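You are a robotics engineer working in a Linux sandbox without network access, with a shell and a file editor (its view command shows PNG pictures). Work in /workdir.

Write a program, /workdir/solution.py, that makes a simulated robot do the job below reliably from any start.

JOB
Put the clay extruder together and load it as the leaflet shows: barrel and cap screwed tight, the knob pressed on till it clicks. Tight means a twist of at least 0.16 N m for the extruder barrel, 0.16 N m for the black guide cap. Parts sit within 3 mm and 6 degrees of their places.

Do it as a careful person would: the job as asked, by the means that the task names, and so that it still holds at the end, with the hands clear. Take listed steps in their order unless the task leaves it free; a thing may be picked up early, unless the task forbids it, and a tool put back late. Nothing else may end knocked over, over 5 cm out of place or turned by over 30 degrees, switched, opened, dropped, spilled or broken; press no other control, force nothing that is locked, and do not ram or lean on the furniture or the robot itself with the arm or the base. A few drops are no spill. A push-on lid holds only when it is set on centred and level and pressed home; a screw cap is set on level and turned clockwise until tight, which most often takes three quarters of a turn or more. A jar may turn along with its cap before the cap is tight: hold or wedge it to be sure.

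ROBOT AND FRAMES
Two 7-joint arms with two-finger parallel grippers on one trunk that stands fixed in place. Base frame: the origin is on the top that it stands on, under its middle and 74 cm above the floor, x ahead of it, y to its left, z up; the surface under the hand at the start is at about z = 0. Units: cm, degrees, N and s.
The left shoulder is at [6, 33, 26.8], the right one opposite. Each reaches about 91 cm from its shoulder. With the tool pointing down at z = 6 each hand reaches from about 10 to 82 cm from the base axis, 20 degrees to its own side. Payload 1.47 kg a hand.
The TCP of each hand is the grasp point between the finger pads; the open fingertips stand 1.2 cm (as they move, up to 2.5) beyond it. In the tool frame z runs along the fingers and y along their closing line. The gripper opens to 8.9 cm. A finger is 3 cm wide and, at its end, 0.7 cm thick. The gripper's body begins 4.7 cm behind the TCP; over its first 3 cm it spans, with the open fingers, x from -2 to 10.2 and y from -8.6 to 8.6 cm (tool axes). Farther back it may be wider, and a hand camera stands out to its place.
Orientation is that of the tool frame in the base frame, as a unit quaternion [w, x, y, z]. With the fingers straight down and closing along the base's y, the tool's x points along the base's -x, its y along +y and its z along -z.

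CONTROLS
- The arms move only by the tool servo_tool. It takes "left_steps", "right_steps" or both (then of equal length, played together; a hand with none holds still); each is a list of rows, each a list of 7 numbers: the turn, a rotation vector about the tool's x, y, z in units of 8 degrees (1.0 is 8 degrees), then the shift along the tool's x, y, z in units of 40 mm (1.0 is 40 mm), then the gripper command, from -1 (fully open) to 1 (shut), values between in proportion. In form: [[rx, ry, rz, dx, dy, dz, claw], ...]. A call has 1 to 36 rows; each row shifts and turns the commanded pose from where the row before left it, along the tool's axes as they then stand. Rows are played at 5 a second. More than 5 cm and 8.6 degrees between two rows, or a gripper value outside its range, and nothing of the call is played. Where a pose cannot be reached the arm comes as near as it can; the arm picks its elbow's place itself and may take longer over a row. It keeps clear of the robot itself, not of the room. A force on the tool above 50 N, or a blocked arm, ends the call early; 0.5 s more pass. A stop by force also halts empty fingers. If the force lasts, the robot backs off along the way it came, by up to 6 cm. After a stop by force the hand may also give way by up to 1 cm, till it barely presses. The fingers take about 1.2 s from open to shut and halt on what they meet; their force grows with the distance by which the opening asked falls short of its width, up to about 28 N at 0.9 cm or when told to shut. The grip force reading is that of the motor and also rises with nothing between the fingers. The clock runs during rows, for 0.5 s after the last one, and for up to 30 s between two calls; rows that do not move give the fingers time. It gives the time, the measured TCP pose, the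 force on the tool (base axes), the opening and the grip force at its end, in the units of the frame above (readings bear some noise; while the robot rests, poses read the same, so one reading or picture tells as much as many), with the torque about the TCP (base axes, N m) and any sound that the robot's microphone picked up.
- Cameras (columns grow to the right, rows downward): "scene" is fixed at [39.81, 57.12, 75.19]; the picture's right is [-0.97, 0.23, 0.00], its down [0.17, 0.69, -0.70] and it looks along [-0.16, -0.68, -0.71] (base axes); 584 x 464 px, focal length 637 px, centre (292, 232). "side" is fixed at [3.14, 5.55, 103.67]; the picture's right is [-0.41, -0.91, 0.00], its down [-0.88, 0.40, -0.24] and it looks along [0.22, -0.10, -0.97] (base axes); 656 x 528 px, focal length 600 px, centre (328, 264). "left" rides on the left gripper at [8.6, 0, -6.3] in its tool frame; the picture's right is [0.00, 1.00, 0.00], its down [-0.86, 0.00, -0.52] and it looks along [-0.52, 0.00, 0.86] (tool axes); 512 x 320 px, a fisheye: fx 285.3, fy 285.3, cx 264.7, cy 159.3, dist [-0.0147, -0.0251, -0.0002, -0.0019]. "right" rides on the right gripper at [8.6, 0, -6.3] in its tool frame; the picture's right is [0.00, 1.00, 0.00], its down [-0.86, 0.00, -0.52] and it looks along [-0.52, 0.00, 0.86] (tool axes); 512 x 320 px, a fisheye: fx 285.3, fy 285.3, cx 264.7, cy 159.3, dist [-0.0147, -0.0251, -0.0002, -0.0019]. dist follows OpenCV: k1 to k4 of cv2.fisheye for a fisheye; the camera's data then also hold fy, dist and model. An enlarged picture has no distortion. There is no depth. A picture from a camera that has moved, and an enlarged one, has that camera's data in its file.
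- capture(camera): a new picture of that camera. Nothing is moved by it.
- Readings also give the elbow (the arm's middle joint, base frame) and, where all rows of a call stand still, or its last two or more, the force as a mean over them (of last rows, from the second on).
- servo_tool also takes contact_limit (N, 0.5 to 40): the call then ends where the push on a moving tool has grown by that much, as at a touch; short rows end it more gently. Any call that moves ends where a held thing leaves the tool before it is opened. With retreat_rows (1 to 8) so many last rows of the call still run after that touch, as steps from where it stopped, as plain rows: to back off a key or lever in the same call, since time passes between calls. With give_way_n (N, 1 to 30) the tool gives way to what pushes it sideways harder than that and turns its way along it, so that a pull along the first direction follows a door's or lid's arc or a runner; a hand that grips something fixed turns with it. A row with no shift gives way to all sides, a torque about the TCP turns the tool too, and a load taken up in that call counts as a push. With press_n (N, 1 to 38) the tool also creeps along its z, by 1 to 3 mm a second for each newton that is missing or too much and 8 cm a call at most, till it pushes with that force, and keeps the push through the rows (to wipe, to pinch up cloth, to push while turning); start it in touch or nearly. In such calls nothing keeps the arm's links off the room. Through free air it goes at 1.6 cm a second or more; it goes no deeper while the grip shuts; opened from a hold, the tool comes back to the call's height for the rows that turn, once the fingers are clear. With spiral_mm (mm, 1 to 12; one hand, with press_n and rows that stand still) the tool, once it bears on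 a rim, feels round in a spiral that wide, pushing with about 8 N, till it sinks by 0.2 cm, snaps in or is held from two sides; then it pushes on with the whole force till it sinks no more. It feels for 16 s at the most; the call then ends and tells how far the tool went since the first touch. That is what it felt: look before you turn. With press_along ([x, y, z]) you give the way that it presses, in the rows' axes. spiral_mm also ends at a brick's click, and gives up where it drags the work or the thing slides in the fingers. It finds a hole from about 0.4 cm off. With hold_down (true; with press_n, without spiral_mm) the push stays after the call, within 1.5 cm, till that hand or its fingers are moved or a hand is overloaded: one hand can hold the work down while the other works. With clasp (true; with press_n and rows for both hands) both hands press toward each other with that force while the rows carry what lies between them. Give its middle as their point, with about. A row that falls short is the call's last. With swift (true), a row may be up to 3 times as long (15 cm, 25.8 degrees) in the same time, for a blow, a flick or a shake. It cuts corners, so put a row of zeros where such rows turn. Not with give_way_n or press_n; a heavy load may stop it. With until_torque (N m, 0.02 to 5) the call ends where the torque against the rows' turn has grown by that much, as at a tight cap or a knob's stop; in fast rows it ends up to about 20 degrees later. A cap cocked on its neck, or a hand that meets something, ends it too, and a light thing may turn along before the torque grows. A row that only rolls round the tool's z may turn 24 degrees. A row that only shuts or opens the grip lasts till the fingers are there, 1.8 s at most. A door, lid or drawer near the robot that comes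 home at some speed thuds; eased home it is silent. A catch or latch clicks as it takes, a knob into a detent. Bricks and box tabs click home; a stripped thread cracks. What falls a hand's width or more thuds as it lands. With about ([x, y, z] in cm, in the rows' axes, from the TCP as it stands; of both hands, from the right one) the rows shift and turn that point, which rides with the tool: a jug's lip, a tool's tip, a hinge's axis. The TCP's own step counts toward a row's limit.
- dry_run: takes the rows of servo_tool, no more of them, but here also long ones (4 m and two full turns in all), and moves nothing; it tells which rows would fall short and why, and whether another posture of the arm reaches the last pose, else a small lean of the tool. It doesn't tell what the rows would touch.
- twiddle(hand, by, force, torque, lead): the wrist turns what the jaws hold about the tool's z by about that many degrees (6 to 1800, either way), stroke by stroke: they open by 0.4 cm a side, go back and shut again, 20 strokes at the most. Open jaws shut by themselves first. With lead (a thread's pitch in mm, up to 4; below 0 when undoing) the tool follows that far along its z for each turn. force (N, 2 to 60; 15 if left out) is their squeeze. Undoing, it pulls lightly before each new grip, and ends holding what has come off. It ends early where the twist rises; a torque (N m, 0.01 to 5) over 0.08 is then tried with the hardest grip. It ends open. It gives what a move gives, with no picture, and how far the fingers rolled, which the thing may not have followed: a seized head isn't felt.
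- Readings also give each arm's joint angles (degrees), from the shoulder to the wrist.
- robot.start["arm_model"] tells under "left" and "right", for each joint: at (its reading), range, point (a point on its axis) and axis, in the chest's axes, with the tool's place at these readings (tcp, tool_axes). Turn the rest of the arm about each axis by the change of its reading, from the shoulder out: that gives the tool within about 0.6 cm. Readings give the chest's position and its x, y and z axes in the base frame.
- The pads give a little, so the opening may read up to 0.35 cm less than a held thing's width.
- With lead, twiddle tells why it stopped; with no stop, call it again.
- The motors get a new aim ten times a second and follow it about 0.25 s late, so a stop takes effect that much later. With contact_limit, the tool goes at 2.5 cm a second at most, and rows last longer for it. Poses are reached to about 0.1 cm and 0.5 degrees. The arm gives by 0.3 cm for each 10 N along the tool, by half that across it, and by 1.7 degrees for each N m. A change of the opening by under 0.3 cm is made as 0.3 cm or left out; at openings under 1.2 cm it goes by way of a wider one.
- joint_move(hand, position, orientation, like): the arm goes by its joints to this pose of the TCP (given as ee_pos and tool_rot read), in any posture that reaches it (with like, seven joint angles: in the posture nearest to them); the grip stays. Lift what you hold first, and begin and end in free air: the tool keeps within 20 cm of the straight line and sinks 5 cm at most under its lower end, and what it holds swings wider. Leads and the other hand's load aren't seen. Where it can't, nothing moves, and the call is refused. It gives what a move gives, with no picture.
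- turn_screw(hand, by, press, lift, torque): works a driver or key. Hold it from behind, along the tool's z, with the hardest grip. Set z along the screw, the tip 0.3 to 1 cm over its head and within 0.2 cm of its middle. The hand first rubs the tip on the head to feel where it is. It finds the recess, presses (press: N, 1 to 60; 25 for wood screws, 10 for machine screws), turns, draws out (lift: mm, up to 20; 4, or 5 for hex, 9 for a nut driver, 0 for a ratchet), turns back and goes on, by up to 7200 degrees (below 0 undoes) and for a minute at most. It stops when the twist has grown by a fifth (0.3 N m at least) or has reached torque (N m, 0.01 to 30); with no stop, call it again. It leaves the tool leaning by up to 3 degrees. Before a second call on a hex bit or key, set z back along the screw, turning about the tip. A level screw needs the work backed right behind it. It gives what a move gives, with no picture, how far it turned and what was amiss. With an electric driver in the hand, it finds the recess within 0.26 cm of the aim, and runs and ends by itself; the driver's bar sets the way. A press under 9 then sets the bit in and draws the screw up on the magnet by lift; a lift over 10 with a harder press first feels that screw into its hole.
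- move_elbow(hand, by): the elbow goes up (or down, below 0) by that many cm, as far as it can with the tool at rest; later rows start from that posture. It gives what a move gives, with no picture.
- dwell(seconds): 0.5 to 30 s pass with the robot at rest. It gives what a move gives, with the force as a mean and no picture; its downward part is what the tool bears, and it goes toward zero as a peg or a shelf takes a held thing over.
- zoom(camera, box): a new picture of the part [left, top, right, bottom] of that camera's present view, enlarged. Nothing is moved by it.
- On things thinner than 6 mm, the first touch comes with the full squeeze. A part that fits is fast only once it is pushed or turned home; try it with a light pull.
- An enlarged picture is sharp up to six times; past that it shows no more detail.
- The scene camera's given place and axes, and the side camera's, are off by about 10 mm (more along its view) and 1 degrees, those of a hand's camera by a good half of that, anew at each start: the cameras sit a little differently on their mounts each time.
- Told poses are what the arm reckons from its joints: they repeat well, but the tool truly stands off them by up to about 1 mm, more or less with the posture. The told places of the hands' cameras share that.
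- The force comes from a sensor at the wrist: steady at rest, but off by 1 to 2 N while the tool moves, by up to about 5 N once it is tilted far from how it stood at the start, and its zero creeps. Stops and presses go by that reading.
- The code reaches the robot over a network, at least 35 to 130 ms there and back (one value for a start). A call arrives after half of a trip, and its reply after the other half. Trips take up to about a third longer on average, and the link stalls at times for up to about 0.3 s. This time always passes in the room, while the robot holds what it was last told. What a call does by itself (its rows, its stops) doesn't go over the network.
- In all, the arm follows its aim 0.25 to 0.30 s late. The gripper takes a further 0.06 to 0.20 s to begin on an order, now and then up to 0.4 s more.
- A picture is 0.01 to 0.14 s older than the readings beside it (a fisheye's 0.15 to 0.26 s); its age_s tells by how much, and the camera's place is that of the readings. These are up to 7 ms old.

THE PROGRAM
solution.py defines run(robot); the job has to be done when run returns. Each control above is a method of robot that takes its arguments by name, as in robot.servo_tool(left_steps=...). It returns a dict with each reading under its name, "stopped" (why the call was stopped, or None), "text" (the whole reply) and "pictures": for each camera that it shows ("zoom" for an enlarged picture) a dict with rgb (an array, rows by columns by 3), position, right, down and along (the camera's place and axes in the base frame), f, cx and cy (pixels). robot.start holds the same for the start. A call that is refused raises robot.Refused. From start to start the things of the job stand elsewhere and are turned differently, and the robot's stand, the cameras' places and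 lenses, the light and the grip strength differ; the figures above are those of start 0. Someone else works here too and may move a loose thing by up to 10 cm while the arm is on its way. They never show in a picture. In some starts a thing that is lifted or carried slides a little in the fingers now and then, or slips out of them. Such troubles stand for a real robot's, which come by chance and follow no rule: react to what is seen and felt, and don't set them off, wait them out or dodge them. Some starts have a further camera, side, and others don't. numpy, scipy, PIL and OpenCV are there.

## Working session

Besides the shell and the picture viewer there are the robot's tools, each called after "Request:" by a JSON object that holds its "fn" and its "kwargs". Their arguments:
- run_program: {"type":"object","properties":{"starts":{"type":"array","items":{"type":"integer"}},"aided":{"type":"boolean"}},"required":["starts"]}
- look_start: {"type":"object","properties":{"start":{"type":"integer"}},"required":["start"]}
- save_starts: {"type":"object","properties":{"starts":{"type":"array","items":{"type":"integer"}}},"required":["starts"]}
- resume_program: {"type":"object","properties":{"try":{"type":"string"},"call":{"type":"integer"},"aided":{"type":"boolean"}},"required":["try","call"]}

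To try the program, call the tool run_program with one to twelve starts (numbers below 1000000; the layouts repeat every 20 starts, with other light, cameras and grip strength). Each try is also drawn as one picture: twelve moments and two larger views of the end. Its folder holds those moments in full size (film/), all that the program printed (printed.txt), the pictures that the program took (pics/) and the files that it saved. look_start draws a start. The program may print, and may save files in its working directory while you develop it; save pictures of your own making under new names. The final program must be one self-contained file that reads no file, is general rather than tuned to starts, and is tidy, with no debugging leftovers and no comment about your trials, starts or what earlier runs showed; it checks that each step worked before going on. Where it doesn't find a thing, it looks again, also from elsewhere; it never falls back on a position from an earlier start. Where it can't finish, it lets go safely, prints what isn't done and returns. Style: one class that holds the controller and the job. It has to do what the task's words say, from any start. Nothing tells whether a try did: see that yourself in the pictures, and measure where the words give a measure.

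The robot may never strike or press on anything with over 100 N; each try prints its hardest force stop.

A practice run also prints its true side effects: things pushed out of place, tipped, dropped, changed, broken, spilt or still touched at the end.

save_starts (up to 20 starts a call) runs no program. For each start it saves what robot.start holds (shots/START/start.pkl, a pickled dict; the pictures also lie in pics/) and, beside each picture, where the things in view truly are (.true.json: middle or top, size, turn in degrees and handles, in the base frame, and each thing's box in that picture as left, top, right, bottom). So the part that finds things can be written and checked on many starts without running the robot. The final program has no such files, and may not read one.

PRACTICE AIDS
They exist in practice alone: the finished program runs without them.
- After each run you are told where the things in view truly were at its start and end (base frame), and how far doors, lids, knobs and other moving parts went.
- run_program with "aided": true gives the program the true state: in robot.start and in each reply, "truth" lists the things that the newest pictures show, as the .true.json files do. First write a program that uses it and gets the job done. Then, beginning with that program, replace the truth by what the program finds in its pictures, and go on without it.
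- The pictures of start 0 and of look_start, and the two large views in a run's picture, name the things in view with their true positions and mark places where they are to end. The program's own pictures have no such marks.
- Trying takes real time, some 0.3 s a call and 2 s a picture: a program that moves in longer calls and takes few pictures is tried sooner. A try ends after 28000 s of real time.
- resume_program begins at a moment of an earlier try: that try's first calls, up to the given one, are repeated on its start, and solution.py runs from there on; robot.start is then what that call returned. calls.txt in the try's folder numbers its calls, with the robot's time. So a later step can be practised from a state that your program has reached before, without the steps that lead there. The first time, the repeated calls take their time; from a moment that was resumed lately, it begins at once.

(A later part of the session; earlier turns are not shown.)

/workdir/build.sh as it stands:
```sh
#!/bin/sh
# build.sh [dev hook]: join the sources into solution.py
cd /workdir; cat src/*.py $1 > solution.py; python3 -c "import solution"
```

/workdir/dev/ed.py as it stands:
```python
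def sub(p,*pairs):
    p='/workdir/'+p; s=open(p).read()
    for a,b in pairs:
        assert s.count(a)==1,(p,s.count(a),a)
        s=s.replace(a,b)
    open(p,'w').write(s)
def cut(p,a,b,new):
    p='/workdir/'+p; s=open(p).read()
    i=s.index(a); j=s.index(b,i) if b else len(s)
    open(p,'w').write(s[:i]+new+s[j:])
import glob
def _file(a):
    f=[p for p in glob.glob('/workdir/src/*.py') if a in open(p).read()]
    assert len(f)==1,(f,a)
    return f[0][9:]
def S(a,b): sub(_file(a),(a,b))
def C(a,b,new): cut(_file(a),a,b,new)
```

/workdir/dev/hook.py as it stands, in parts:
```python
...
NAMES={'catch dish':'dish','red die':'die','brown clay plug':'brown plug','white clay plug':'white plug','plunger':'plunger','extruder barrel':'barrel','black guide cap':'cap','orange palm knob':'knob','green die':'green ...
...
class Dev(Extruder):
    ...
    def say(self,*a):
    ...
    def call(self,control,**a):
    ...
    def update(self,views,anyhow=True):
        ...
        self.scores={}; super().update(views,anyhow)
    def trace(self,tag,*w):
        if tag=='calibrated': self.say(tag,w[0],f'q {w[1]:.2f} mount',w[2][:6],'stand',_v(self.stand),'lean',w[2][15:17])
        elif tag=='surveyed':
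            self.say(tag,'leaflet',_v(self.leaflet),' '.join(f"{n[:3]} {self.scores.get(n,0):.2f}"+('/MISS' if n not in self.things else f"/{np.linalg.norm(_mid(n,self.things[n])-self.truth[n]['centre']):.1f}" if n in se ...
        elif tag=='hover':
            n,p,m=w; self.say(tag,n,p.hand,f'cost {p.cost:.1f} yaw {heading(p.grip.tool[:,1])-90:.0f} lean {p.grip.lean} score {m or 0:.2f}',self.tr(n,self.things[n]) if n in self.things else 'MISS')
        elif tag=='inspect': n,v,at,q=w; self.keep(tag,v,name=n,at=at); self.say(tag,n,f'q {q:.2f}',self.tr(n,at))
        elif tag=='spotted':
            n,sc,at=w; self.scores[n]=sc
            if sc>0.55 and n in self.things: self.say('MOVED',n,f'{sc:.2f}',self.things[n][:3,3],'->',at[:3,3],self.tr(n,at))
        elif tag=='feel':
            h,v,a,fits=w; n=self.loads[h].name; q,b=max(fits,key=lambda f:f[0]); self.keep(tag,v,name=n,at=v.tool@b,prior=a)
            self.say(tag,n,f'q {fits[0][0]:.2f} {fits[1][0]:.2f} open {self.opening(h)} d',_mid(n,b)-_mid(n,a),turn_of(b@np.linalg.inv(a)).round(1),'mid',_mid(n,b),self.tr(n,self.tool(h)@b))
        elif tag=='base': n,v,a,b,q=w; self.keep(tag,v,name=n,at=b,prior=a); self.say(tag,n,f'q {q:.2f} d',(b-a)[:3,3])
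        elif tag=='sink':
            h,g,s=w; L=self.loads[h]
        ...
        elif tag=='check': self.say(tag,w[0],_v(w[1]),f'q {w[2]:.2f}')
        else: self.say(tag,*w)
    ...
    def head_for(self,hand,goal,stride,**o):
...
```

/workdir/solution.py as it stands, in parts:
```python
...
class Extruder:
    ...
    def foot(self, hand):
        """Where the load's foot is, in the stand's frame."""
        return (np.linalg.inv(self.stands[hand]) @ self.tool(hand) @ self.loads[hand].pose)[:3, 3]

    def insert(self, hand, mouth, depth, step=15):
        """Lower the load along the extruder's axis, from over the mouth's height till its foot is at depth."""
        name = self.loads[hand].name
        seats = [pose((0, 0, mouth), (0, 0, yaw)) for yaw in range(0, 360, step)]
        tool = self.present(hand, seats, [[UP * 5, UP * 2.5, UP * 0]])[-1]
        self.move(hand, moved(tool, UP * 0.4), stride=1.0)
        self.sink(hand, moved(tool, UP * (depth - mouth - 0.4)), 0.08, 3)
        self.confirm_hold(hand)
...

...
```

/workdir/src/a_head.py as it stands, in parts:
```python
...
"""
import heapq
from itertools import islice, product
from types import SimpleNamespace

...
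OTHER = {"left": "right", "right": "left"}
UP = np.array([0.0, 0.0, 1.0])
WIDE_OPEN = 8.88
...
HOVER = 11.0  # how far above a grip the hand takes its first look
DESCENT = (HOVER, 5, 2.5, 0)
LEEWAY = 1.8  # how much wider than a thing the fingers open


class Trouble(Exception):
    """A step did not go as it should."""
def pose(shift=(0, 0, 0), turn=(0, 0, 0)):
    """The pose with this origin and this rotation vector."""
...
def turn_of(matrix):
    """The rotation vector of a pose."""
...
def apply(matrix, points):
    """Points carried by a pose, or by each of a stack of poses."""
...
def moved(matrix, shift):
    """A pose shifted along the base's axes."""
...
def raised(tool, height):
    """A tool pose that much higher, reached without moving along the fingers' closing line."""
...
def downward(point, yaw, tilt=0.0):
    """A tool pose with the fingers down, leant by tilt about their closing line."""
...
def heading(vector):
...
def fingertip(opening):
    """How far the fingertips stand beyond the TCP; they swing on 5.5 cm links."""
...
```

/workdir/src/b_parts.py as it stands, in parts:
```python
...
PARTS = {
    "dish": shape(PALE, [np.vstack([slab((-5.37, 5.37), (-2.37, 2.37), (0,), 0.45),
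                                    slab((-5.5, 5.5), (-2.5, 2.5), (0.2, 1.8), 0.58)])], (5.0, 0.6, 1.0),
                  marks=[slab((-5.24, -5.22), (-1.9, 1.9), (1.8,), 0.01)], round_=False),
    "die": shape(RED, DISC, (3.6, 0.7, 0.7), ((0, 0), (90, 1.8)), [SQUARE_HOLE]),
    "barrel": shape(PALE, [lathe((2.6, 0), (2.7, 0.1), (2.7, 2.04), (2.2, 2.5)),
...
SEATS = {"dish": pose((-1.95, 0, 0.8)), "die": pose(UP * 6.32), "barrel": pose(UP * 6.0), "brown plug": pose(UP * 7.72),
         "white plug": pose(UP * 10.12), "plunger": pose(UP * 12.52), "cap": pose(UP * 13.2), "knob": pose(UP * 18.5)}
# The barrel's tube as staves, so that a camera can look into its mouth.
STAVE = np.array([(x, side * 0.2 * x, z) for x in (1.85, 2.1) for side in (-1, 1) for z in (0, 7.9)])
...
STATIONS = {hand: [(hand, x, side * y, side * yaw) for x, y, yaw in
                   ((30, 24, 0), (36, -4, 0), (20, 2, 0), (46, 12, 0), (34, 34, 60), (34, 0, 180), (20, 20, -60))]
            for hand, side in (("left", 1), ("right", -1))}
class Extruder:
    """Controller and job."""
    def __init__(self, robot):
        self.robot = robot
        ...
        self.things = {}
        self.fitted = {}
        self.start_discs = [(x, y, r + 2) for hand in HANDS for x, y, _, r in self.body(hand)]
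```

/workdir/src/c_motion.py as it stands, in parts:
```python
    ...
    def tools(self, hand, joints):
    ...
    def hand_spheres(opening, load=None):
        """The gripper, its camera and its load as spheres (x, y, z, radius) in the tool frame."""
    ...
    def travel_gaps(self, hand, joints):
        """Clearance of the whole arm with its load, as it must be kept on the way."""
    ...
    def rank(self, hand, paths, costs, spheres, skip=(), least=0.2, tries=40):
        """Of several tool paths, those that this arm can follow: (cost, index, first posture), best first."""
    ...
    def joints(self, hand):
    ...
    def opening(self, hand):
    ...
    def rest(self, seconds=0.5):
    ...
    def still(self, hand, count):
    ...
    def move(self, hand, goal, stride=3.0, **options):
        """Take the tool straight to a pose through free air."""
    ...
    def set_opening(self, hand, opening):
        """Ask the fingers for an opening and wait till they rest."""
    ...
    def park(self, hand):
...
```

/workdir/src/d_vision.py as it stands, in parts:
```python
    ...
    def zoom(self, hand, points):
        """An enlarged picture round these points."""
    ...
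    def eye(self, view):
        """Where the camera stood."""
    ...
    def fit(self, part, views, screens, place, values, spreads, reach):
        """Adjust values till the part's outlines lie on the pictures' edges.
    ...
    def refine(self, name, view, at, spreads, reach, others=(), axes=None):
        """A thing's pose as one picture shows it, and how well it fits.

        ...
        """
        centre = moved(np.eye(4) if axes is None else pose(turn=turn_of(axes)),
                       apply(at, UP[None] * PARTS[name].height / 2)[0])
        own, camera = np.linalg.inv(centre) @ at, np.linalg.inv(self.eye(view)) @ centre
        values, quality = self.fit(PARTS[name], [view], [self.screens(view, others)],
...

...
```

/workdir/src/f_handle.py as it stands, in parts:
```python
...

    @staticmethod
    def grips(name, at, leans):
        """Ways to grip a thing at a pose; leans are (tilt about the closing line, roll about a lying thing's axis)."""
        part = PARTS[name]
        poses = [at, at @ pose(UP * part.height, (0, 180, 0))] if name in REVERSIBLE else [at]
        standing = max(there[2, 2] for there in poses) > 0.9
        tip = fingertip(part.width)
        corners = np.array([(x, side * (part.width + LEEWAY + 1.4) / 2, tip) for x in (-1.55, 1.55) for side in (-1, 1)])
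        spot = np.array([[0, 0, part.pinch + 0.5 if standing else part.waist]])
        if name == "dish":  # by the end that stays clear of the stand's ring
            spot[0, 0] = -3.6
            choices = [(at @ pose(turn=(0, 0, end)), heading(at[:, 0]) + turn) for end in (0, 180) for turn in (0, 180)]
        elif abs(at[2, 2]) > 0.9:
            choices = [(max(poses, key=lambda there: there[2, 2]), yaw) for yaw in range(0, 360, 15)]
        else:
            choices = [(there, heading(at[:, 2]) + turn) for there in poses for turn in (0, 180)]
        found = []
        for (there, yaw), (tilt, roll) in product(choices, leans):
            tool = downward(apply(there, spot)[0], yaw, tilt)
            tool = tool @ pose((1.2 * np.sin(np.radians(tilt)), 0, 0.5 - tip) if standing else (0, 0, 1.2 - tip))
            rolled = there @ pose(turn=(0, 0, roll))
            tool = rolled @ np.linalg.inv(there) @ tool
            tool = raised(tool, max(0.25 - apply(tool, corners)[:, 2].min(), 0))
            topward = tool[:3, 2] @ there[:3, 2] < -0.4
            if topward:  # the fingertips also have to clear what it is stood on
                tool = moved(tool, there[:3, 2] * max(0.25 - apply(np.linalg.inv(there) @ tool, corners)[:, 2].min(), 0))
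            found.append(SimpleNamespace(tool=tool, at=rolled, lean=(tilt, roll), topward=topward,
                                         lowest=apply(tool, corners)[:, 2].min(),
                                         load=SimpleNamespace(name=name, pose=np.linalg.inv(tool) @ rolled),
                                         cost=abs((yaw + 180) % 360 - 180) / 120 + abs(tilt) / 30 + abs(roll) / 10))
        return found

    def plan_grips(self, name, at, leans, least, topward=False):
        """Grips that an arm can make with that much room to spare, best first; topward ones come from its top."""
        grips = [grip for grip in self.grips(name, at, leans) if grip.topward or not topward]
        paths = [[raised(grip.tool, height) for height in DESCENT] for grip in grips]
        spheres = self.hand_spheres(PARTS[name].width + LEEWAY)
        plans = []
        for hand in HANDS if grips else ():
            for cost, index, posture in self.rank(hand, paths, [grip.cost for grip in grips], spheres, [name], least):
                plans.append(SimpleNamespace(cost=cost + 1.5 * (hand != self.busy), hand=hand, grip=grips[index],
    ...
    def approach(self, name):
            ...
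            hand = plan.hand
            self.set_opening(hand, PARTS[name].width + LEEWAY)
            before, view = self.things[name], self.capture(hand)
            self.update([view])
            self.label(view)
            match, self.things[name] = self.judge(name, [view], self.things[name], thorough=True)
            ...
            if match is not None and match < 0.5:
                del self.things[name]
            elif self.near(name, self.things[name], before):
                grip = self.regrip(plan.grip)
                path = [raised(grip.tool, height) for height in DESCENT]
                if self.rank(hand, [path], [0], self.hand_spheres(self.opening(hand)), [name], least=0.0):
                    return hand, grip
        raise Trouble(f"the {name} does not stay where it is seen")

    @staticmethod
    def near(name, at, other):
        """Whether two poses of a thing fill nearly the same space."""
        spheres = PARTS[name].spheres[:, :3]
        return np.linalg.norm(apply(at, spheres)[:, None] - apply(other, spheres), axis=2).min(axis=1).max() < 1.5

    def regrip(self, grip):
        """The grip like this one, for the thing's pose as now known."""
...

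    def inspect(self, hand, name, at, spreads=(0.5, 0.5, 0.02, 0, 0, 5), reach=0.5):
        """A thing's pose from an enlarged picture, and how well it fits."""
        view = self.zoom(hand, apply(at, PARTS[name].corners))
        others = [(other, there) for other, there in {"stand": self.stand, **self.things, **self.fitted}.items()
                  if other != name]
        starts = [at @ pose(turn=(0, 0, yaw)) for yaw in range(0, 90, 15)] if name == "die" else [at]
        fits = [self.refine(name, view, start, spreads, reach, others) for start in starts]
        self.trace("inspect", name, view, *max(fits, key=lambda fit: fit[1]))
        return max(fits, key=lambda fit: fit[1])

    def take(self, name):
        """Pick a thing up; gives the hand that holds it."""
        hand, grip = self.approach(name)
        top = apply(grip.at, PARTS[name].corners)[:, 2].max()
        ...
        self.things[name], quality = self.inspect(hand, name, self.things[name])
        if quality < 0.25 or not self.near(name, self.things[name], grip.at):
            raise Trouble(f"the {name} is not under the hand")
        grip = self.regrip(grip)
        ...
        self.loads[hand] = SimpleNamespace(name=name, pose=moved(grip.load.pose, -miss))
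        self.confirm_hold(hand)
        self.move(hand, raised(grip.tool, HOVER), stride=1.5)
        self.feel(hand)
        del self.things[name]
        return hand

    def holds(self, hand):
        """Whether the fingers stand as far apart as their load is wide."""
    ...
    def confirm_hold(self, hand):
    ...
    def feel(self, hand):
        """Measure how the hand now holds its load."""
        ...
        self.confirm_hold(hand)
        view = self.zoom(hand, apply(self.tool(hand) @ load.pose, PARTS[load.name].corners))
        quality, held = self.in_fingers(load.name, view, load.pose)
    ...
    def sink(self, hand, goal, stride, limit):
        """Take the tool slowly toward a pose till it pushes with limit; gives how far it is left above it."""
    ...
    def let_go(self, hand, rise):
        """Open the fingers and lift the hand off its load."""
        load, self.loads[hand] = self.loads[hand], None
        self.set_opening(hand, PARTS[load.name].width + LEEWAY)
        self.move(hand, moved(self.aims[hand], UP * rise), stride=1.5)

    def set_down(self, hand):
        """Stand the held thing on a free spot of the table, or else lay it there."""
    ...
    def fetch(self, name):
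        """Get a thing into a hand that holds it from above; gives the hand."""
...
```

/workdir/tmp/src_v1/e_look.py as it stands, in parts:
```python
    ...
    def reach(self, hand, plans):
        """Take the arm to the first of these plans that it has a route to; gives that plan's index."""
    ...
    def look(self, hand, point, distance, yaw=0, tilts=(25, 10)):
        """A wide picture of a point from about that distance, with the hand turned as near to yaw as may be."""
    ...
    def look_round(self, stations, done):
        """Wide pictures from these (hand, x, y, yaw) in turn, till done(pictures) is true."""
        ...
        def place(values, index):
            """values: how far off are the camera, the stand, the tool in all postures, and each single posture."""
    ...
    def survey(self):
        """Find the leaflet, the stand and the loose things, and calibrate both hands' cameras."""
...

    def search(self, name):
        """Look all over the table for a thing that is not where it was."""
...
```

Request:
{"fn": "resume_program", "kwargs": {"try": "027_start42", "call": 111, "aided": true}}

```text
start 42: the program ran to its end; ended at 735 s after 197 calls; force stops 0; side effects: none; picture: runs/029_start42/film.png
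truly, at the start (base frame, cm): catch dish middle [44.5, 31.7, 0.9], turned -19.0 degrees; red die middle [33.3, 5.3, 0.7], turned -33.0 degrees; brown clay plug middle [32.4, -38.7, 1.2], turned 87.0 degrees; white clay plug middle [43.1, -9.2, 1.2], turned -100.0 degrees; plunger middle [26.9, -41.7, 3.4], turned 102.0 degrees; extruder barrel middle [42.4, 16.8, 2.5], turned 5.0 degrees; black guide cap middle [34.8, -21.5, 0.8], turned -156.0 degrees; orange palm knob middle [17.0, -14.5, 1.1], turned 102.0 degrees; clay extruder leaflet middle [59.2, -1.1, 13.3], turned -90.0 degrees; green die middle [26.5, 6.0, 0.7], turned -90.0 degrees; stoneware crock middle [67.0, -58.0, 5.0], turned -90.0 degrees; yellow die middle [27.5, 20.0, 0.7], turned -90.0 degrees
truly, at the end (base frame, cm): catch dish middle [30.6, -8.9, 1.7], turned 90.0 degrees; red die middle [32.4, -8.9, 7.0], turned 0.0 degrees; brown clay plug middle [32.5, -9.0, 8.9], turned 93.0 degrees; plunger middle [32.5, -9.0, 15.9], turned 117.0 degrees; extruder barrel middle [32.5, -9.0, 10.0], turned -35.0 degrees; black guide cap middle [32.5, -9.0, 14.0], turned -117.0 degrees; orange palm knob middle [32.5, -9.0, 19.6], turned 102.0 degrees; green die middle [26.5, 6.0, 0.7], turned -90.0 degrees; clay extruder leaflet middle [59.2, -1.1, 13.3], turned -90.0 degrees; yellow die middle [27.5, 20.0, 0.7], turned -90.0 degrees
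```

```bash
cd /workdir && grep -E "FOOT|SPIRAL|TROUBLE|check|Trace" runs/029*/trace.txt | cut -c1-420
```

```text
[126 222s] FOOT die [0.3  0.15 6.9 ] 6.4
[127 233s] SPIRAL die [-0.06  0.01  6.33] time: 232.6 | left_ee_pos: [32.36, -8.93, 9.43] | left_tool_rot: [0.003, -0.287, 0.958, -0.014] | left_ft_force: [0.2, 0.0, 0.6] | left_mean force: [-0.89, -0.24, 7.25] | left_wrist_torque: [0.02, -0.04, 0.0] | left_opening: 3.54 | left_grasp_force: 27.4 | left_joint angles: [56.6, 14.4, 1.3, 123.0, -0.4, 41.0, -88.6] | left_elbow: [12.71, 22.61, 53.89] | right_ee_pos: [40.44
[128 234s] FOOT die [-0.06  0.01  6.33] 6.4
[132 239s] check die [-0.07  0.    6.41] [0.1 0.1 1.8] q 0.89
[183 346s] FOOT barrel [0.21 0.17 6.69] 6.5
[188 438s] check barrel [-0.03 -0.06  6.07] [-0.2  0.4  0.2] q 0.54
[207 472s] FOOT brown plug [ 0.12 -0.13 13.65] 13.5
[210 476s] check brown plug [-0.04  0.02  7.7 ] [-0.  -0.  -0.1] q 0.93
[225 499s] FOOT white plug [-0.03 -0.18 13.69] 13.5
[228 502s] check white plug [-0.02 -0.05 10.1 ] [ 0.1 -0.   0.1] q 0.63
[245 530s] FOOT plunger [ 0.01 -0.18 13.8 ] 12.55
[246 534s] SPIRAL plunger [ 0.   -0.03 12.54] time: 534.0 | left_ee_pos: [39.33, 17.38, 90.44] | left_tool_rot: [0.34, -0.417, 0.642, -0.546] | left_ft_force: [-0.2, 0.0, -0.2] | left_mean force: [-0.15, -0.12, -0.22] | left_wrist_torque: [-0.01, -0.04, 0.0] | left_opening: 6.26 | left_grasp_force: 0.0 | left_joint angles: [24.5, -20.1, 0.3, 60.6, 0.3, 59.4, -89.0] | left_elbow: [1.3, 35.1, 56.09] | right_ee_pos: [32
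[247 535s] FOOT plunger [ 0.05 -0.01 12.54] 12.55
[250 539s] check plunger [ 0.05  0.02 12.55] [ 0.1 -0.8  0.1] q 0.43
[269 579s] FOOT cap [-0.3   0.08 14.01] 13.75
[270 587s] SPIRAL cap [-0.15 -0.01 13.8 ] time: 586.8 | left_ee_pos: [39.33, 17.37, 90.44] | left_tool_rot: [0.34, -0.417, 0.642, -0.546] | left_ft_force: [-0.2, 0.0, -0.2] | left_mean force: [-0.08, -0.06, -0.25] | left_wrist_torque: [-0.01, -0.03, 0.01] | left_opening: 6.26 | left_grasp_force: 0.1 | left_joint angles: [24.6, -20.1, 0.3, 60.6, 0.3, 59.4, -89.0] | left_elbow: [1.3, 35.1, 56.09] | right_ee_pos: [32.37
[271 588s] FOOT cap [-0.15 -0.01 13.8 ] 13.75
[276 672s] check cap [ 0.07 -0.05 13.21] [0.  0.1 0.2] q 0.76
[296 706s] FOOT knob [ 0.16  0.17 19.31] 18.62
[297 716s] SPIRAL knob [-0.23 -0.02 18.66] time: 716.5 | left_ee_pos: [32.18, -9.04, 21.35] | left_tool_rot: [0.002, -0.003, 1.0, -0.003] | left_ft_force: [0.3, 0.3, 2.3] | left_mean force: [-0.19, 0.88, 7.55] | left_wrist_torque: [0.01, -0.04, 0.0] | left_opening: 3.77 | left_grasp_force: 27.5 | left_joint angles: [57.1, 5.3, 1.0, 113.2, -0.1, 61.0, -121.6] | left_elbow: [10.2, 26.32, 55.51] | right_ee_pos: [40.54, 
[298 718s] FOOT knob [-0.19 -0.04 18.66] 18.62
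[308 734s] check knob [-0.01  0.04 18.51] [-0.1 -0.1  0. ] q 0.86
```

```bash
cd /workdir && rm -rf tmp/src_v2 && cp -r src tmp/src_v2 && cat > src/g_job.py <<'EOF'

    # ---- fitting the parts ----

    def present(self, hand, seats, ways):
        """Carry the load over its place and measure it there; gives the tool's poses along the way in.

        seats are the load's possible poses in the stand's frame, ways the offsets by which it may get there.
        """
        load, stand = self.loads[hand], self.stands[hand]
        choices = [[moved(seat, offset) for offset in way] for seat, way in product(seats, ways)]
        paths = stand @ np.array(choices) @ np.linalg.inv(load.pose)
        costs = [abs(heading(-path[0, :, 0])) / 60 + index % len(ways) * 0.5 for index, path in enumerate(paths)]
        plans = self.rank(hand, paths, costs, self.hand_spheres(self.opening(hand), load), ["stand"])
        way = np.array(choices[self.reach(hand, plans)])
        self.rest()
        self.feel(hand)
        return stand @ way @ np.linalg.inv(load.pose)

    def foot(self, hand):
        """Where the load's foot is, in the stand's frame."""
        return (np.linalg.inv(self.stands[hand]) @ self.tool(hand) @ self.loads[hand].pose)[:3, 3]

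    def press(self, hand, force, **options):
        """Push along the fingers for two seconds; gives what was heard."""
        reply = self.call("servo_tool", **{hand + "_steps": self.still(hand, 10)}, press_n=force, **options)
        self.aims[hand] = self.tool(hand)
        return reply.get("heard")

    def insert(self, hand):
        """Lower the load along the extruder's axis to its depth, feeling round where it meets a rim."""
        name = self.loads[hand].name
        mouth, depth = ENTRIES[name]
        seats = [pose(UP * mouth, (0, 0, yaw)) for yaw in range(0, 360, 90 if name == "die" else 15)]
        tool = self.present(hand, seats, [[UP * 5, UP * 2.5, UP * 0]])[-1]
        self.move(hand, moved(tool, UP * 0.4), stride=1.0, contact_limit=10)
        for rims in range(3):
            if rims:
                self.press(hand, 8, spiral_mm=4)
                self.confirm_hold(hand)
            self.sink(hand, moved(self.aims[hand], UP * (depth - 0.4 - self.foot(hand)[2])), 0.08, 3)
            self.confirm_hold(hand)
            if self.foot(hand)[2] < depth + 0.25:
                return
        raise Trouble(f"the {name} stops {self.foot(hand)[2] - depth:.1f} cm too high")

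    def bring_dish(self, hand):
        """Lower the dish behind or beside the stand's ring."""
        ways = [[(x, y, 8.5), (x, y, 4), (x, y, 1.0), (x, 0, 1.0), (-0.8, 0, 0.7), (0, 0, 0.1)]
                for x, y in ((-7.4, 0), (-1.2, 6.6), (-1.2, -6.6))]
        way = self.present(hand, [SEATS["dish"]], ways)
        self.move(hand, way[2], stride=0.5, contact_limit=6)

    def slide_dish(self, hand):
        """Carry the dish under the ring, set it between the rails and slide it up to the post."""
        stand, load = self.stands[hand], self.loads[hand]
        x, y, _ = self.foot(hand) - SEATS["dish"][:3, 3]
        for offset in ((x, y, 1.0), (min(x, -0.8), 0, 1.0), (-0.8, 0, 0.7)):
            goal = stand @ moved(SEATS["dish"], offset)
            self.move(hand, goal @ np.linalg.inv(load.pose), stride=0.5, contact_limit=6)
            self.feel(hand)
        self.sink(hand, moved(goal @ np.linalg.inv(load.pose), UP * -1.3), 0.08, 2.5)
        self.move(hand, moved(self.aims[hand], UP * 0.1))
        self.sink(hand, moved(self.aims[hand], stand[:3, 0] * 1.4), 0.08, 3)
        self.let_go(hand, 10)

    def screw(self, hand):
        """Turn what the hand holds clockwise till it is tight."""
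        name = self.loads[hand].name
        for _ in range(3):
            stopped = self.call("twiddle", hand=hand, by=720, force=20, torque=TIGHT, lead=2.0)["stopped"]
            self.aims[hand] = self.tool(hand)
            if stopped:
                break
        self.let_go(hand, 7)
        if "torque" not in (stopped or ""):
            raise Trouble(f"the {name} does not come tight")

    def click_knob(self, hand):
        """Let go of the knob, and press on its dome with the shut fingers till it clicks."""
        dome = apply(self.stands[hand], UP[None] * (self.foot(hand)[2] + PARTS["knob"].height))[0]
        self.let_go(hand, 3)
        self.set_opening(hand, 0)
        over = downward(dome + UP * (fingertip(0) + 0.4), heading(self.tool(hand)[:, 1]) - 90)
        self.move(hand, over, contact_limit=6)
        self.sink(hand, moved(over, UP * -1.0), 0.06, 3)
        clicked = any(self.press(hand, force) for force in (21, 28))
        self.move(hand, moved(over, UP * 4))
        self.set_opening(hand, WIDE_OPEN)
        if not clicked:
            raise Trouble("the knob does not click")

    def seated(self, name):
        """Whether a part is seen to sit at its place."""
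        at = self.sight(name, self.stands[self.busy] @ SEATS[name], 0.2)
        if at is not None:
            at = np.linalg.inv(self.stands[self.busy]) @ at
            self.trace("check", name, at)
        return at is not None and np.linalg.norm((at - SEATS[name])[:3, 3]) < 0.3 and at[2, 2] > np.cos(np.radians(5))

    # ---- the job ----

    def attempt(self, name, bring, fasten):
        """Take a part from wherever it is to its place, make it fast there and see that it sits."""
        if not self.loads[self.busy] and name not in self.things:
            self.search(name)
        if not self.at_stand(name, self.carried(self.busy) if self.loads[self.busy] else self.things[name]):
            bring(self.fetch(name))
        elif fasten and not self.loads[self.busy]:
            self.grasp(name)
        if fasten:
            fasten(self.busy)
        elif self.loads[self.busy]:
            self.let_go(self.busy, 5)
        self.things.pop(name, None)
        if not self.seated(name):
            raise Trouble(f"the {name} is not seen at its place")
        self.fitted[name] = self.stand @ SEATS[name]

    def recover(self):
        """After a mishap, get the working hand back into free air, with its load if it still has it."""
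        hand = self.busy
        self.rest(2.0)
        self.aims[hand] = self.tool(hand)
        load = self.loads[hand]
        if load and self.holds(hand) and load.name == "dish" and self.at_stand("dish", self.carried(hand)):
            self.sink(hand, moved(self.aims[hand], UP * -2), 0.08, 2.5)  # the ring is in the way of lifting it
            self.let_go(hand, 0)
        elif load and not self.holds(hand):
            self.let_go(hand, 0)
        for _ in range(6):
            if self.travel_gaps(hand, self.joints(hand))[0] > 1.5:
                break
            self.head_for(hand, raised(self.aims[hand], 3), 1.0, contact_limit=10)

    def install(self, name, bring, fasten=None):
        """Fit a part; after a mishap, begin again from where it then is."""
        for _ in range(ATTEMPTS):
            load = self.loads[self.busy]
            try:
                return self.attempt(name, bring, fasten)
            except Trouble as trouble:
                print(f"Once more: {trouble}.")
                self.trace("TROUBLE", trouble)
            with suppress(Trouble):
                self.recover()
                if load and self.loads[self.busy] is load:  # this hold has failed twice
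                    self.set_down(self.busy)
        raise Trouble(f"the {name} could not be fitted")

    def stand_back(self):
        """Put down whatever is still held, and fold the arm away."""
        hand = self.busy
        with suppress(Trouble):
            if hand and self.loads[hand]:
                self.set_down(hand)
        with suppress(Trouble):
            if hand and self.loads[hand]:
                self.sink(hand, moved(self.aims[hand], UP * -self.foot(hand)[2]), 0.5, 4)
                self.let_go(hand, HOVER)
        with suppress(Trouble):
            if hand:
                self.park(hand)

    def assemble(self):
        """Do the leaflet's steps in their order, and tell how far they got."""
        try:
            self.survey()
            self.trace("surveyed")
            self.install("dish", self.bring_dish, self.slide_dish)
            self.install("die", self.insert)
            self.install("barrel", self.insert, self.screw)
            self.install("brown plug", self.insert)
            self.install("white plug", self.insert)
            self.install("plunger", self.insert)
            self.install("cap", self.insert, self.screw)
            self.install("knob", self.insert, self.click_knob)
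            print("The extruder is put together and loaded.")
        except Trouble as trouble:
            print(f"Giving up: {trouble}. Not fitted: {', '.join(name for name in SEATS if name not in self.fitted)}.")
        self.stand_back()


def run(robot):
    Extruder(robot).assemble()
EOF
cat > tmp/e.py <<'EOF'
import sys; sys.path.insert(0,'dev')
from ed import *
S('import heapq\n','import heapq\nfrom contextlib import suppress\n')
S('''LEEWAY = 1.8  # how much wider than a thing the fingers open
''','''LEEWAY = 1.8  # how much wider than a thing the fingers open
TIGHT = 0.26  # the twist to which threads are tightened, well over the 0.16 N m asked for
ATTEMPTS = 10  # for each part
''')
S('''# The barrel's tube as staves''','''# How high a part's foot is where it first can touch the extruder, and where the fingers have taken it far enough.
ENTRIES = {"die": (6.9, 6.4), "barrel": (7.0, 6.5), "brown plug": (14.0, 13.5), "white plug": (14.0, 13.5),
           "plunger": (14.0, 12.55), "cap": (19.4, 13.75), "knob": (19.4, 18.62)}
# The barrel's tube as staves''')
S('''        self.fitted = {}
''','''        self.parted = {}  # where each thing last left the fingers
        self.fitted = {}
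''')
C('    def search(self, name):','    def trace(self','''    @staticmethod
    def middle(name, at):
        return apply(at, UP[None] * PARTS[name].height / 2)[0]

    def inspect(self, hand, name, at, spreads=(0.5, 0.5, 0.02, 0, 0, 5), reach=0.5):
        """A thing's pose from an enlarged picture, and how well it fits."""
        view = self.zoom(hand, apply(at, PARTS[name].corners))
        others = [(other, there) for other, there in {"stand": self.stand, **self.things, **self.fitted}.items()
                  if other != name]
        starts = [at @ pose(turn=(0, 0, yaw)) for yaw in range(0, 90, 15)] if name == "die" else [at]
        fits = [self.refine(name, view, start, spreads, reach, others) for start in starts]
        self.trace("inspect", name, view, *max(fits, key=lambda fit: fit[1]))
        return max(fits, key=lambda fit: fit[1])

    def sight(self, name, at, slack):
        """A part's pose within slack of this one, as seen from here or else from another side; None if it is not."""
        hand = self.busy
        for turn in (0, 100):
            if turn:
                self.look(hand, self.middle(name, at), 24, heading(self.tool(hand)[:, 1]) - 90 + turn, (20, 10))
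            seen, quality = self.inspect(hand, name, at, slack * np.array([1, 1, 1, 10, 10, 25]), 1.5 * slack)
            if quality > 0.3:
                return seen
        return None

    def at_stand(self, name, at):
        """Whether a part at this pose has arrived: it only has to be let go or made fast."""
        at = np.linalg.inv(self.stand) @ at
        x, y, z = (at - SEATS[name])[:3, 3]
        if name == "dish":
            return -9 < x < 2 and abs(y) < 7.5 and -0.7 < z < 2 and abs(at[0, 0]) > 0.9 and at[2, 2] > 0.9
        return np.hypot(x, y) < 0.5 and abs(z) < 0.9 and at[2, 2] > 0.99

    def search(self, name):
        """Look for a thing that is not where it was: first below where it left the fingers, then all over."""
        def found(views):
            self.things.pop(name, None)
            self.update(views[-1:])
            return name in self.things

        hand = self.busy
        stations = STATIONS[hand] + STATIONS[OTHER[hand]]
        if name in self.parted:
            x, y, _ = self.middle(name, self.parted[name])
            stations = [(hand, x, y, 0)] + stations
            at = moved(self.parted[name], UP * (SEATS[name] - self.parted[name])[2, 3])
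            if self.at_stand(name, at):
                self.things[name] = at
                seen = self.sight(name, at, 0.4)
                if seen is not None:
                    self.things[name] = seen
                    return
        self.look_round(stations, found)
        if name not in self.things:
            raise Trouble(f"the {name} is nowhere to be seen")

''')
sub('src/f_handle.py',('''    def inspect(self, hand, name, at, spreads=(0.5, 0.5, 0.02, 0, 0, 5), reach=0.5):
        """A thing's pose from an enlarged picture, and how well it fits."""
        view = self.zoom(hand, apply(at, PARTS[name].corners))
        others = [(other, there) for other, there in {"stand": self.stand, **self.things, **self.fitted}.items()
                  if other != name]
        starts = [at @ pose(turn=(0, 0, yaw)) for yaw in range(0, 90, 15)] if name == "die" else [at]
        fits = [self.refine(name, view, start, spreads, reach, others) for start in starts]
        self.trace("inspect", name, view, *max(fits, key=lambda fit: fit[1]))
        return max(fits, key=lambda fit: fit[1])

''',''))
S('''    def take(self, name):
        """Pick a thing up; gives the hand that holds it."""
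''','''    def grasp(self, name):
        """Shut the fingers of a hand on a thing; gives that hand."""
''')
S('''        self.confirm_hold(hand)
        self.move(hand, raised(grip.tool, HOVER), stride=1.5)
        self.feel(hand)
        del self.things[name]
        return hand
''','''        del self.things[name]
        self.confirm_hold(hand)
        return hand

    def take(self, name):
        """Pick a thing up; gives the hand that holds it."""
        hand = self.grasp(name)
        self.move(hand, raised(self.aims[hand], HOVER), stride=1.5)
        self.feel(hand)
        return hand

    def carried(self, hand):
        """The pose of a hand's load."""
        return self.tool(hand) @ self.loads[hand].pose
''')
S('''        load, self.loads[hand] = self.loads[hand], None
        self.set_opening(hand, PARTS[load.name].width + LEEWAY)
''','''        name = self.loads[hand].name
        self.parted[name], self.loads[hand] = self.carried(hand), None
        self.set_opening(hand, PARTS[name].width + LEEWAY)
''')
S('''            self.set_opening(hand, PARTS[name].width + LEEWAY)
            before, view''','''            self.set_opening(hand, PARTS[name].width + LEEWAY)
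            if self.at_stand(name, self.things[name]):
                return hand, plan.grip
            before, view''')
S('''        if quality < 0.25 or not self.near(name, self.things[name], grip.at):
''','''        if quality < 0.22 or not self.near(name, self.things[name], grip.at):
            if self.at_stand(name, grip.at):
                del self.things[name]
''')
S('''        centre = moved(np.eye(4) if axes is None else pose(turn=turn_of(axes)),
                       apply(at, UP[None] * PARTS[name].height / 2)[0])
''','''        centre = pose(self.middle(name, at), (0, 0, 0) if axes is None else turn_of(axes))
''')
S('''        return (np.linalg.inv(self.stands[hand]) @ self.tool(hand) @ self.loads[hand].pose)[:3, 3]''','''        return (np.linalg.inv(self.stands[hand]) @ self.carried(hand))[:3, 3]''')
S('''        view = self.zoom(hand, apply(self.tool(hand) @ load.pose, PARTS[load.name].corners))''','''        view = self.zoom(hand, apply(self.carried(hand), PARTS[load.name].corners))''')
EOF
python3 tmp/e.py && sed -i 's/elif tag==.check.: .*/elif tag=="check": self.say(tag,w[0],_v(w[1]))/' dev/hook.py && cat dev/off.py
```

```text
import sys,pickle,glob,time,numpy as np,cv2
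sys.path.insert(0,'/workdir'); sys.path.insert(0,'/workdir/dev')
from types import SimpleNamespace
import truth
np.set_printoptions(precision=2,suppress=True,linewidth=200)
S={}
exec(compile(''.join(open(f).read() for f in sorted(glob.glob('/workdir/src/*.py'))),'joined','exec'),S)
globals().update({k:v for k,v in S.items() if not k.startswith('__')})
def fresh(s):
    st=pickle.load(open(f'/workdir/shots/{s%20}/start.pkl','rb'))
    return Extruder(SimpleNamespace(start=st))
def true_pose(n,t):
    if n=='leaflet': return pose((*t['centre'][:2],0),(0,0,t['yaw']+90))@pose((-9.65,0,0))
    if n=='stand': return pose(t['centre'],(0,0,t['yaw']))
    return pose(t['centre'],(0,0,t['yaw']+(90 if n=='dish' else 0)))@pose(turn=(0,t['tilt'],0))@pose((0,0,-PARTS[n].height/2))
def true_poses(s): return {n:true_pose(n,t) for n,t in truth.layout(s).items()}
PAL=dict(wood=(60,110,160),pale=(230,230,230),black=(40,40,40),brown=(20,50,110),red=(0,0,255),orange=(0,140,255),green=(0,200,0),yellow=(0,255,255),blue=(255,80,0))
def paint(c):
    im=np.zeros(c.shape+(3,),np.uint8)+np.uint8([120,0,120])
    for k,v in PAL.items(): im[c==S[k.upper()]]=v
    return im
import json
from PIL import Image
def load_view(e,png,hand,opening=8.88):
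    j=json.load(open(png[:-4]+'.json')); j['rgb']=np.array(Image.open(png).convert('RGB'))
    v=e.view(hand,j); v.opening=opening; v.rgb=j['rgb']; return v
def log_view(l):
    v=SimpleNamespace(**l['view']); v.image=cv2.GaussianBlur(v.rgb.astype(np.float32),(0,0),0.8); return v
def draw(e,v,items,k=1,screens=True):
    im=cv2.resize(v.rgb[...,::-1].copy(),None,fx=k,fy=k,interpolation=cv2.INTER_CUBIC)
    for n,at,col in items:
        _,px,_=e.outline(v,PARTS[n],np.linalg.inv(e.eye(v))@at,e.screens(v) if screens else [])
        for p in px: cv2.circle(im,tuple(np.round(((p+.5)*k-.5)*16).astype(int)),12,col,-1,cv2.LINE_AA,4)
    return im
def tile(ims,cols,out):
    h=max(i.shape[0] for i in ims); w=max(i.shape[1] for i in ims); rows=-(-len(ims)//cols)
    g=np.zeros((h*rows,w*cols,3),np.uint8)
    for k,i in enumerate(ims): g[k//cols*h:k//cols*h+i.shape[0],k%cols*w:k%cols*w+i.shape[1]]=i
    cv2.imwrite(out,g)
def from_snap(run,snap):
    d=glob.glob(f'/workdir/runs/{run}*')[0]; s=int(d.split('start')[1].split('_')[0]); e=fresh(s)
    z=pickle.load(open(f'{d}/snap_{snap}.pkl','rb')); st=z.pop('state_',None); vars(e).update(z)
    if st: e.state=st
    return e
```

```bash
cd /workdir && cat > tmp/e.py <<'EOF'
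import sys; sys.path.insert(0,'dev')
from ed import *
S('''        if not self.at_stand(name, self.carried(self.busy) if self.loads[self.busy] else self.things[name]):
            bring(self.fetch(name))
        elif fasten and not self.loads[self.busy]:
            self.grasp(name)
''','''        if self.loads[self.busy] or not self.at_stand(name, self.things[name]):
            bring(self.fetch(name))
        elif fasten:
            self.grasp(name)
''')
S('''        self.things.pop(name, None)
        if not self.seated(name):
            raise Trouble(f"the {name} is not seen at its place")
        self.fitted[name] = self.stand @ SEATS[name]
''','''        self.things[name] = self.stand @ SEATS[name]
        if not self.seated(name):
            del self.things[name]
            raise Trouble(f"the {name} is not seen at its place")
        self.fitted[name] = self.things.pop(name)
''')
S('''        self.set_opening(hand, PARTS[name].width + LEEWAY)
        self.move(hand, moved(self.aims''','''        self.set_opening(hand, max(PARTS[name].width, self.opening(hand)) + LEEWAY)
        self.move(hand, moved(self.aims''')
EOF
python3 tmp/e.py
cat > dev/drop.py <<'EOF'
# ---------------- practice only: let go at random moments, to exercise the recovery ----------------
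class Drop(Dev):
    RATE=1/16
    def due(self,hand,seconds):
        if not hasattr(self,'drops'):
            self.drops={}; self.dice=np.random.default_rng(int(abs(self.robot.start['pictures']['scene']['position'][0])*1e4))
        L=self.loads[hand]
        if L is None or self.claws[hand]<0.9 or getattr(self,'dropping',0) or self.drops.get(L.name,0)>=1+(L.name=='barrel'): return False
        return self.dice.random()<1-np.exp(-self.RATE*seconds)
    def drop(self,hand):
        n=self.loads[hand].name; self.drops[n]=self.drops.get(n,0)+1
        at=np.linalg.inv(self.stand)@self.carried(hand)
        self.set_opening(hand,self.opening(hand)+1.4); self.set_opening(hand,0)
        self.say('DROP',n,'from',at[:3,3],'up',round(at[2,2],2)); self.fell=n
        return 'stopped: test drop'
    def head_for(self,hand,goal,stride,**o):
        a=self.aims[hand]; d=np.linalg.norm((goal-a)[:3,3])
        if d>0.2 and self.due(hand,min(0.2*d/stride+0.4,3)):
            f=self.dice.uniform(0.15,1); g=a@pose(turn=turn_of(np.linalg.inv(a)@goal)*f); g[:3,3]=(a+(goal-a)*f)[:3,3]
            return super().head_for(hand,g,stride,**o) or self.drop(hand)
        return super().head_for(hand,goal,stride,**o)
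    def call(self,control,**a):
        if control=='joint_move' and self.due(a['hand'],3):
            h=a['hand']; j=self.joints(h); j=j+self.dice.uniform(0.1,1)*(np.array(a['like'])-j); T=self.tools(h,j)[0]
            x,y,z,w=Rotation.from_matrix(T[:3,:3]).as_quat().tolist()
            r=super().call(control,hand=h,position=T[:3,3].tolist(),orientation=[w,x,y,z],like=j.tolist()); self.aims[h]=self.tool(h)
            return dict(r,stopped=r['stopped'] or self.drop(h))
        r=super().call(control,**a)
        n=getattr(self,'fell',None)
        for t in (r.get('truth') or []) if n and control in('capture','zoom') else []:
            if NAMES.get(t['name'])==n:
                self.say('LANDED',n,apply(np.linalg.inv(self.stand),np.array([t['centre']]))[0],'base',t['centre'],'tilt',t['tilt']); self.fell=None
        return r
Dev=Drop
EOF
cat dev/hook.py dev/drop.py > tmp/hd.py; ./build.sh tmp/hd.py
```

```text
(no output)
```

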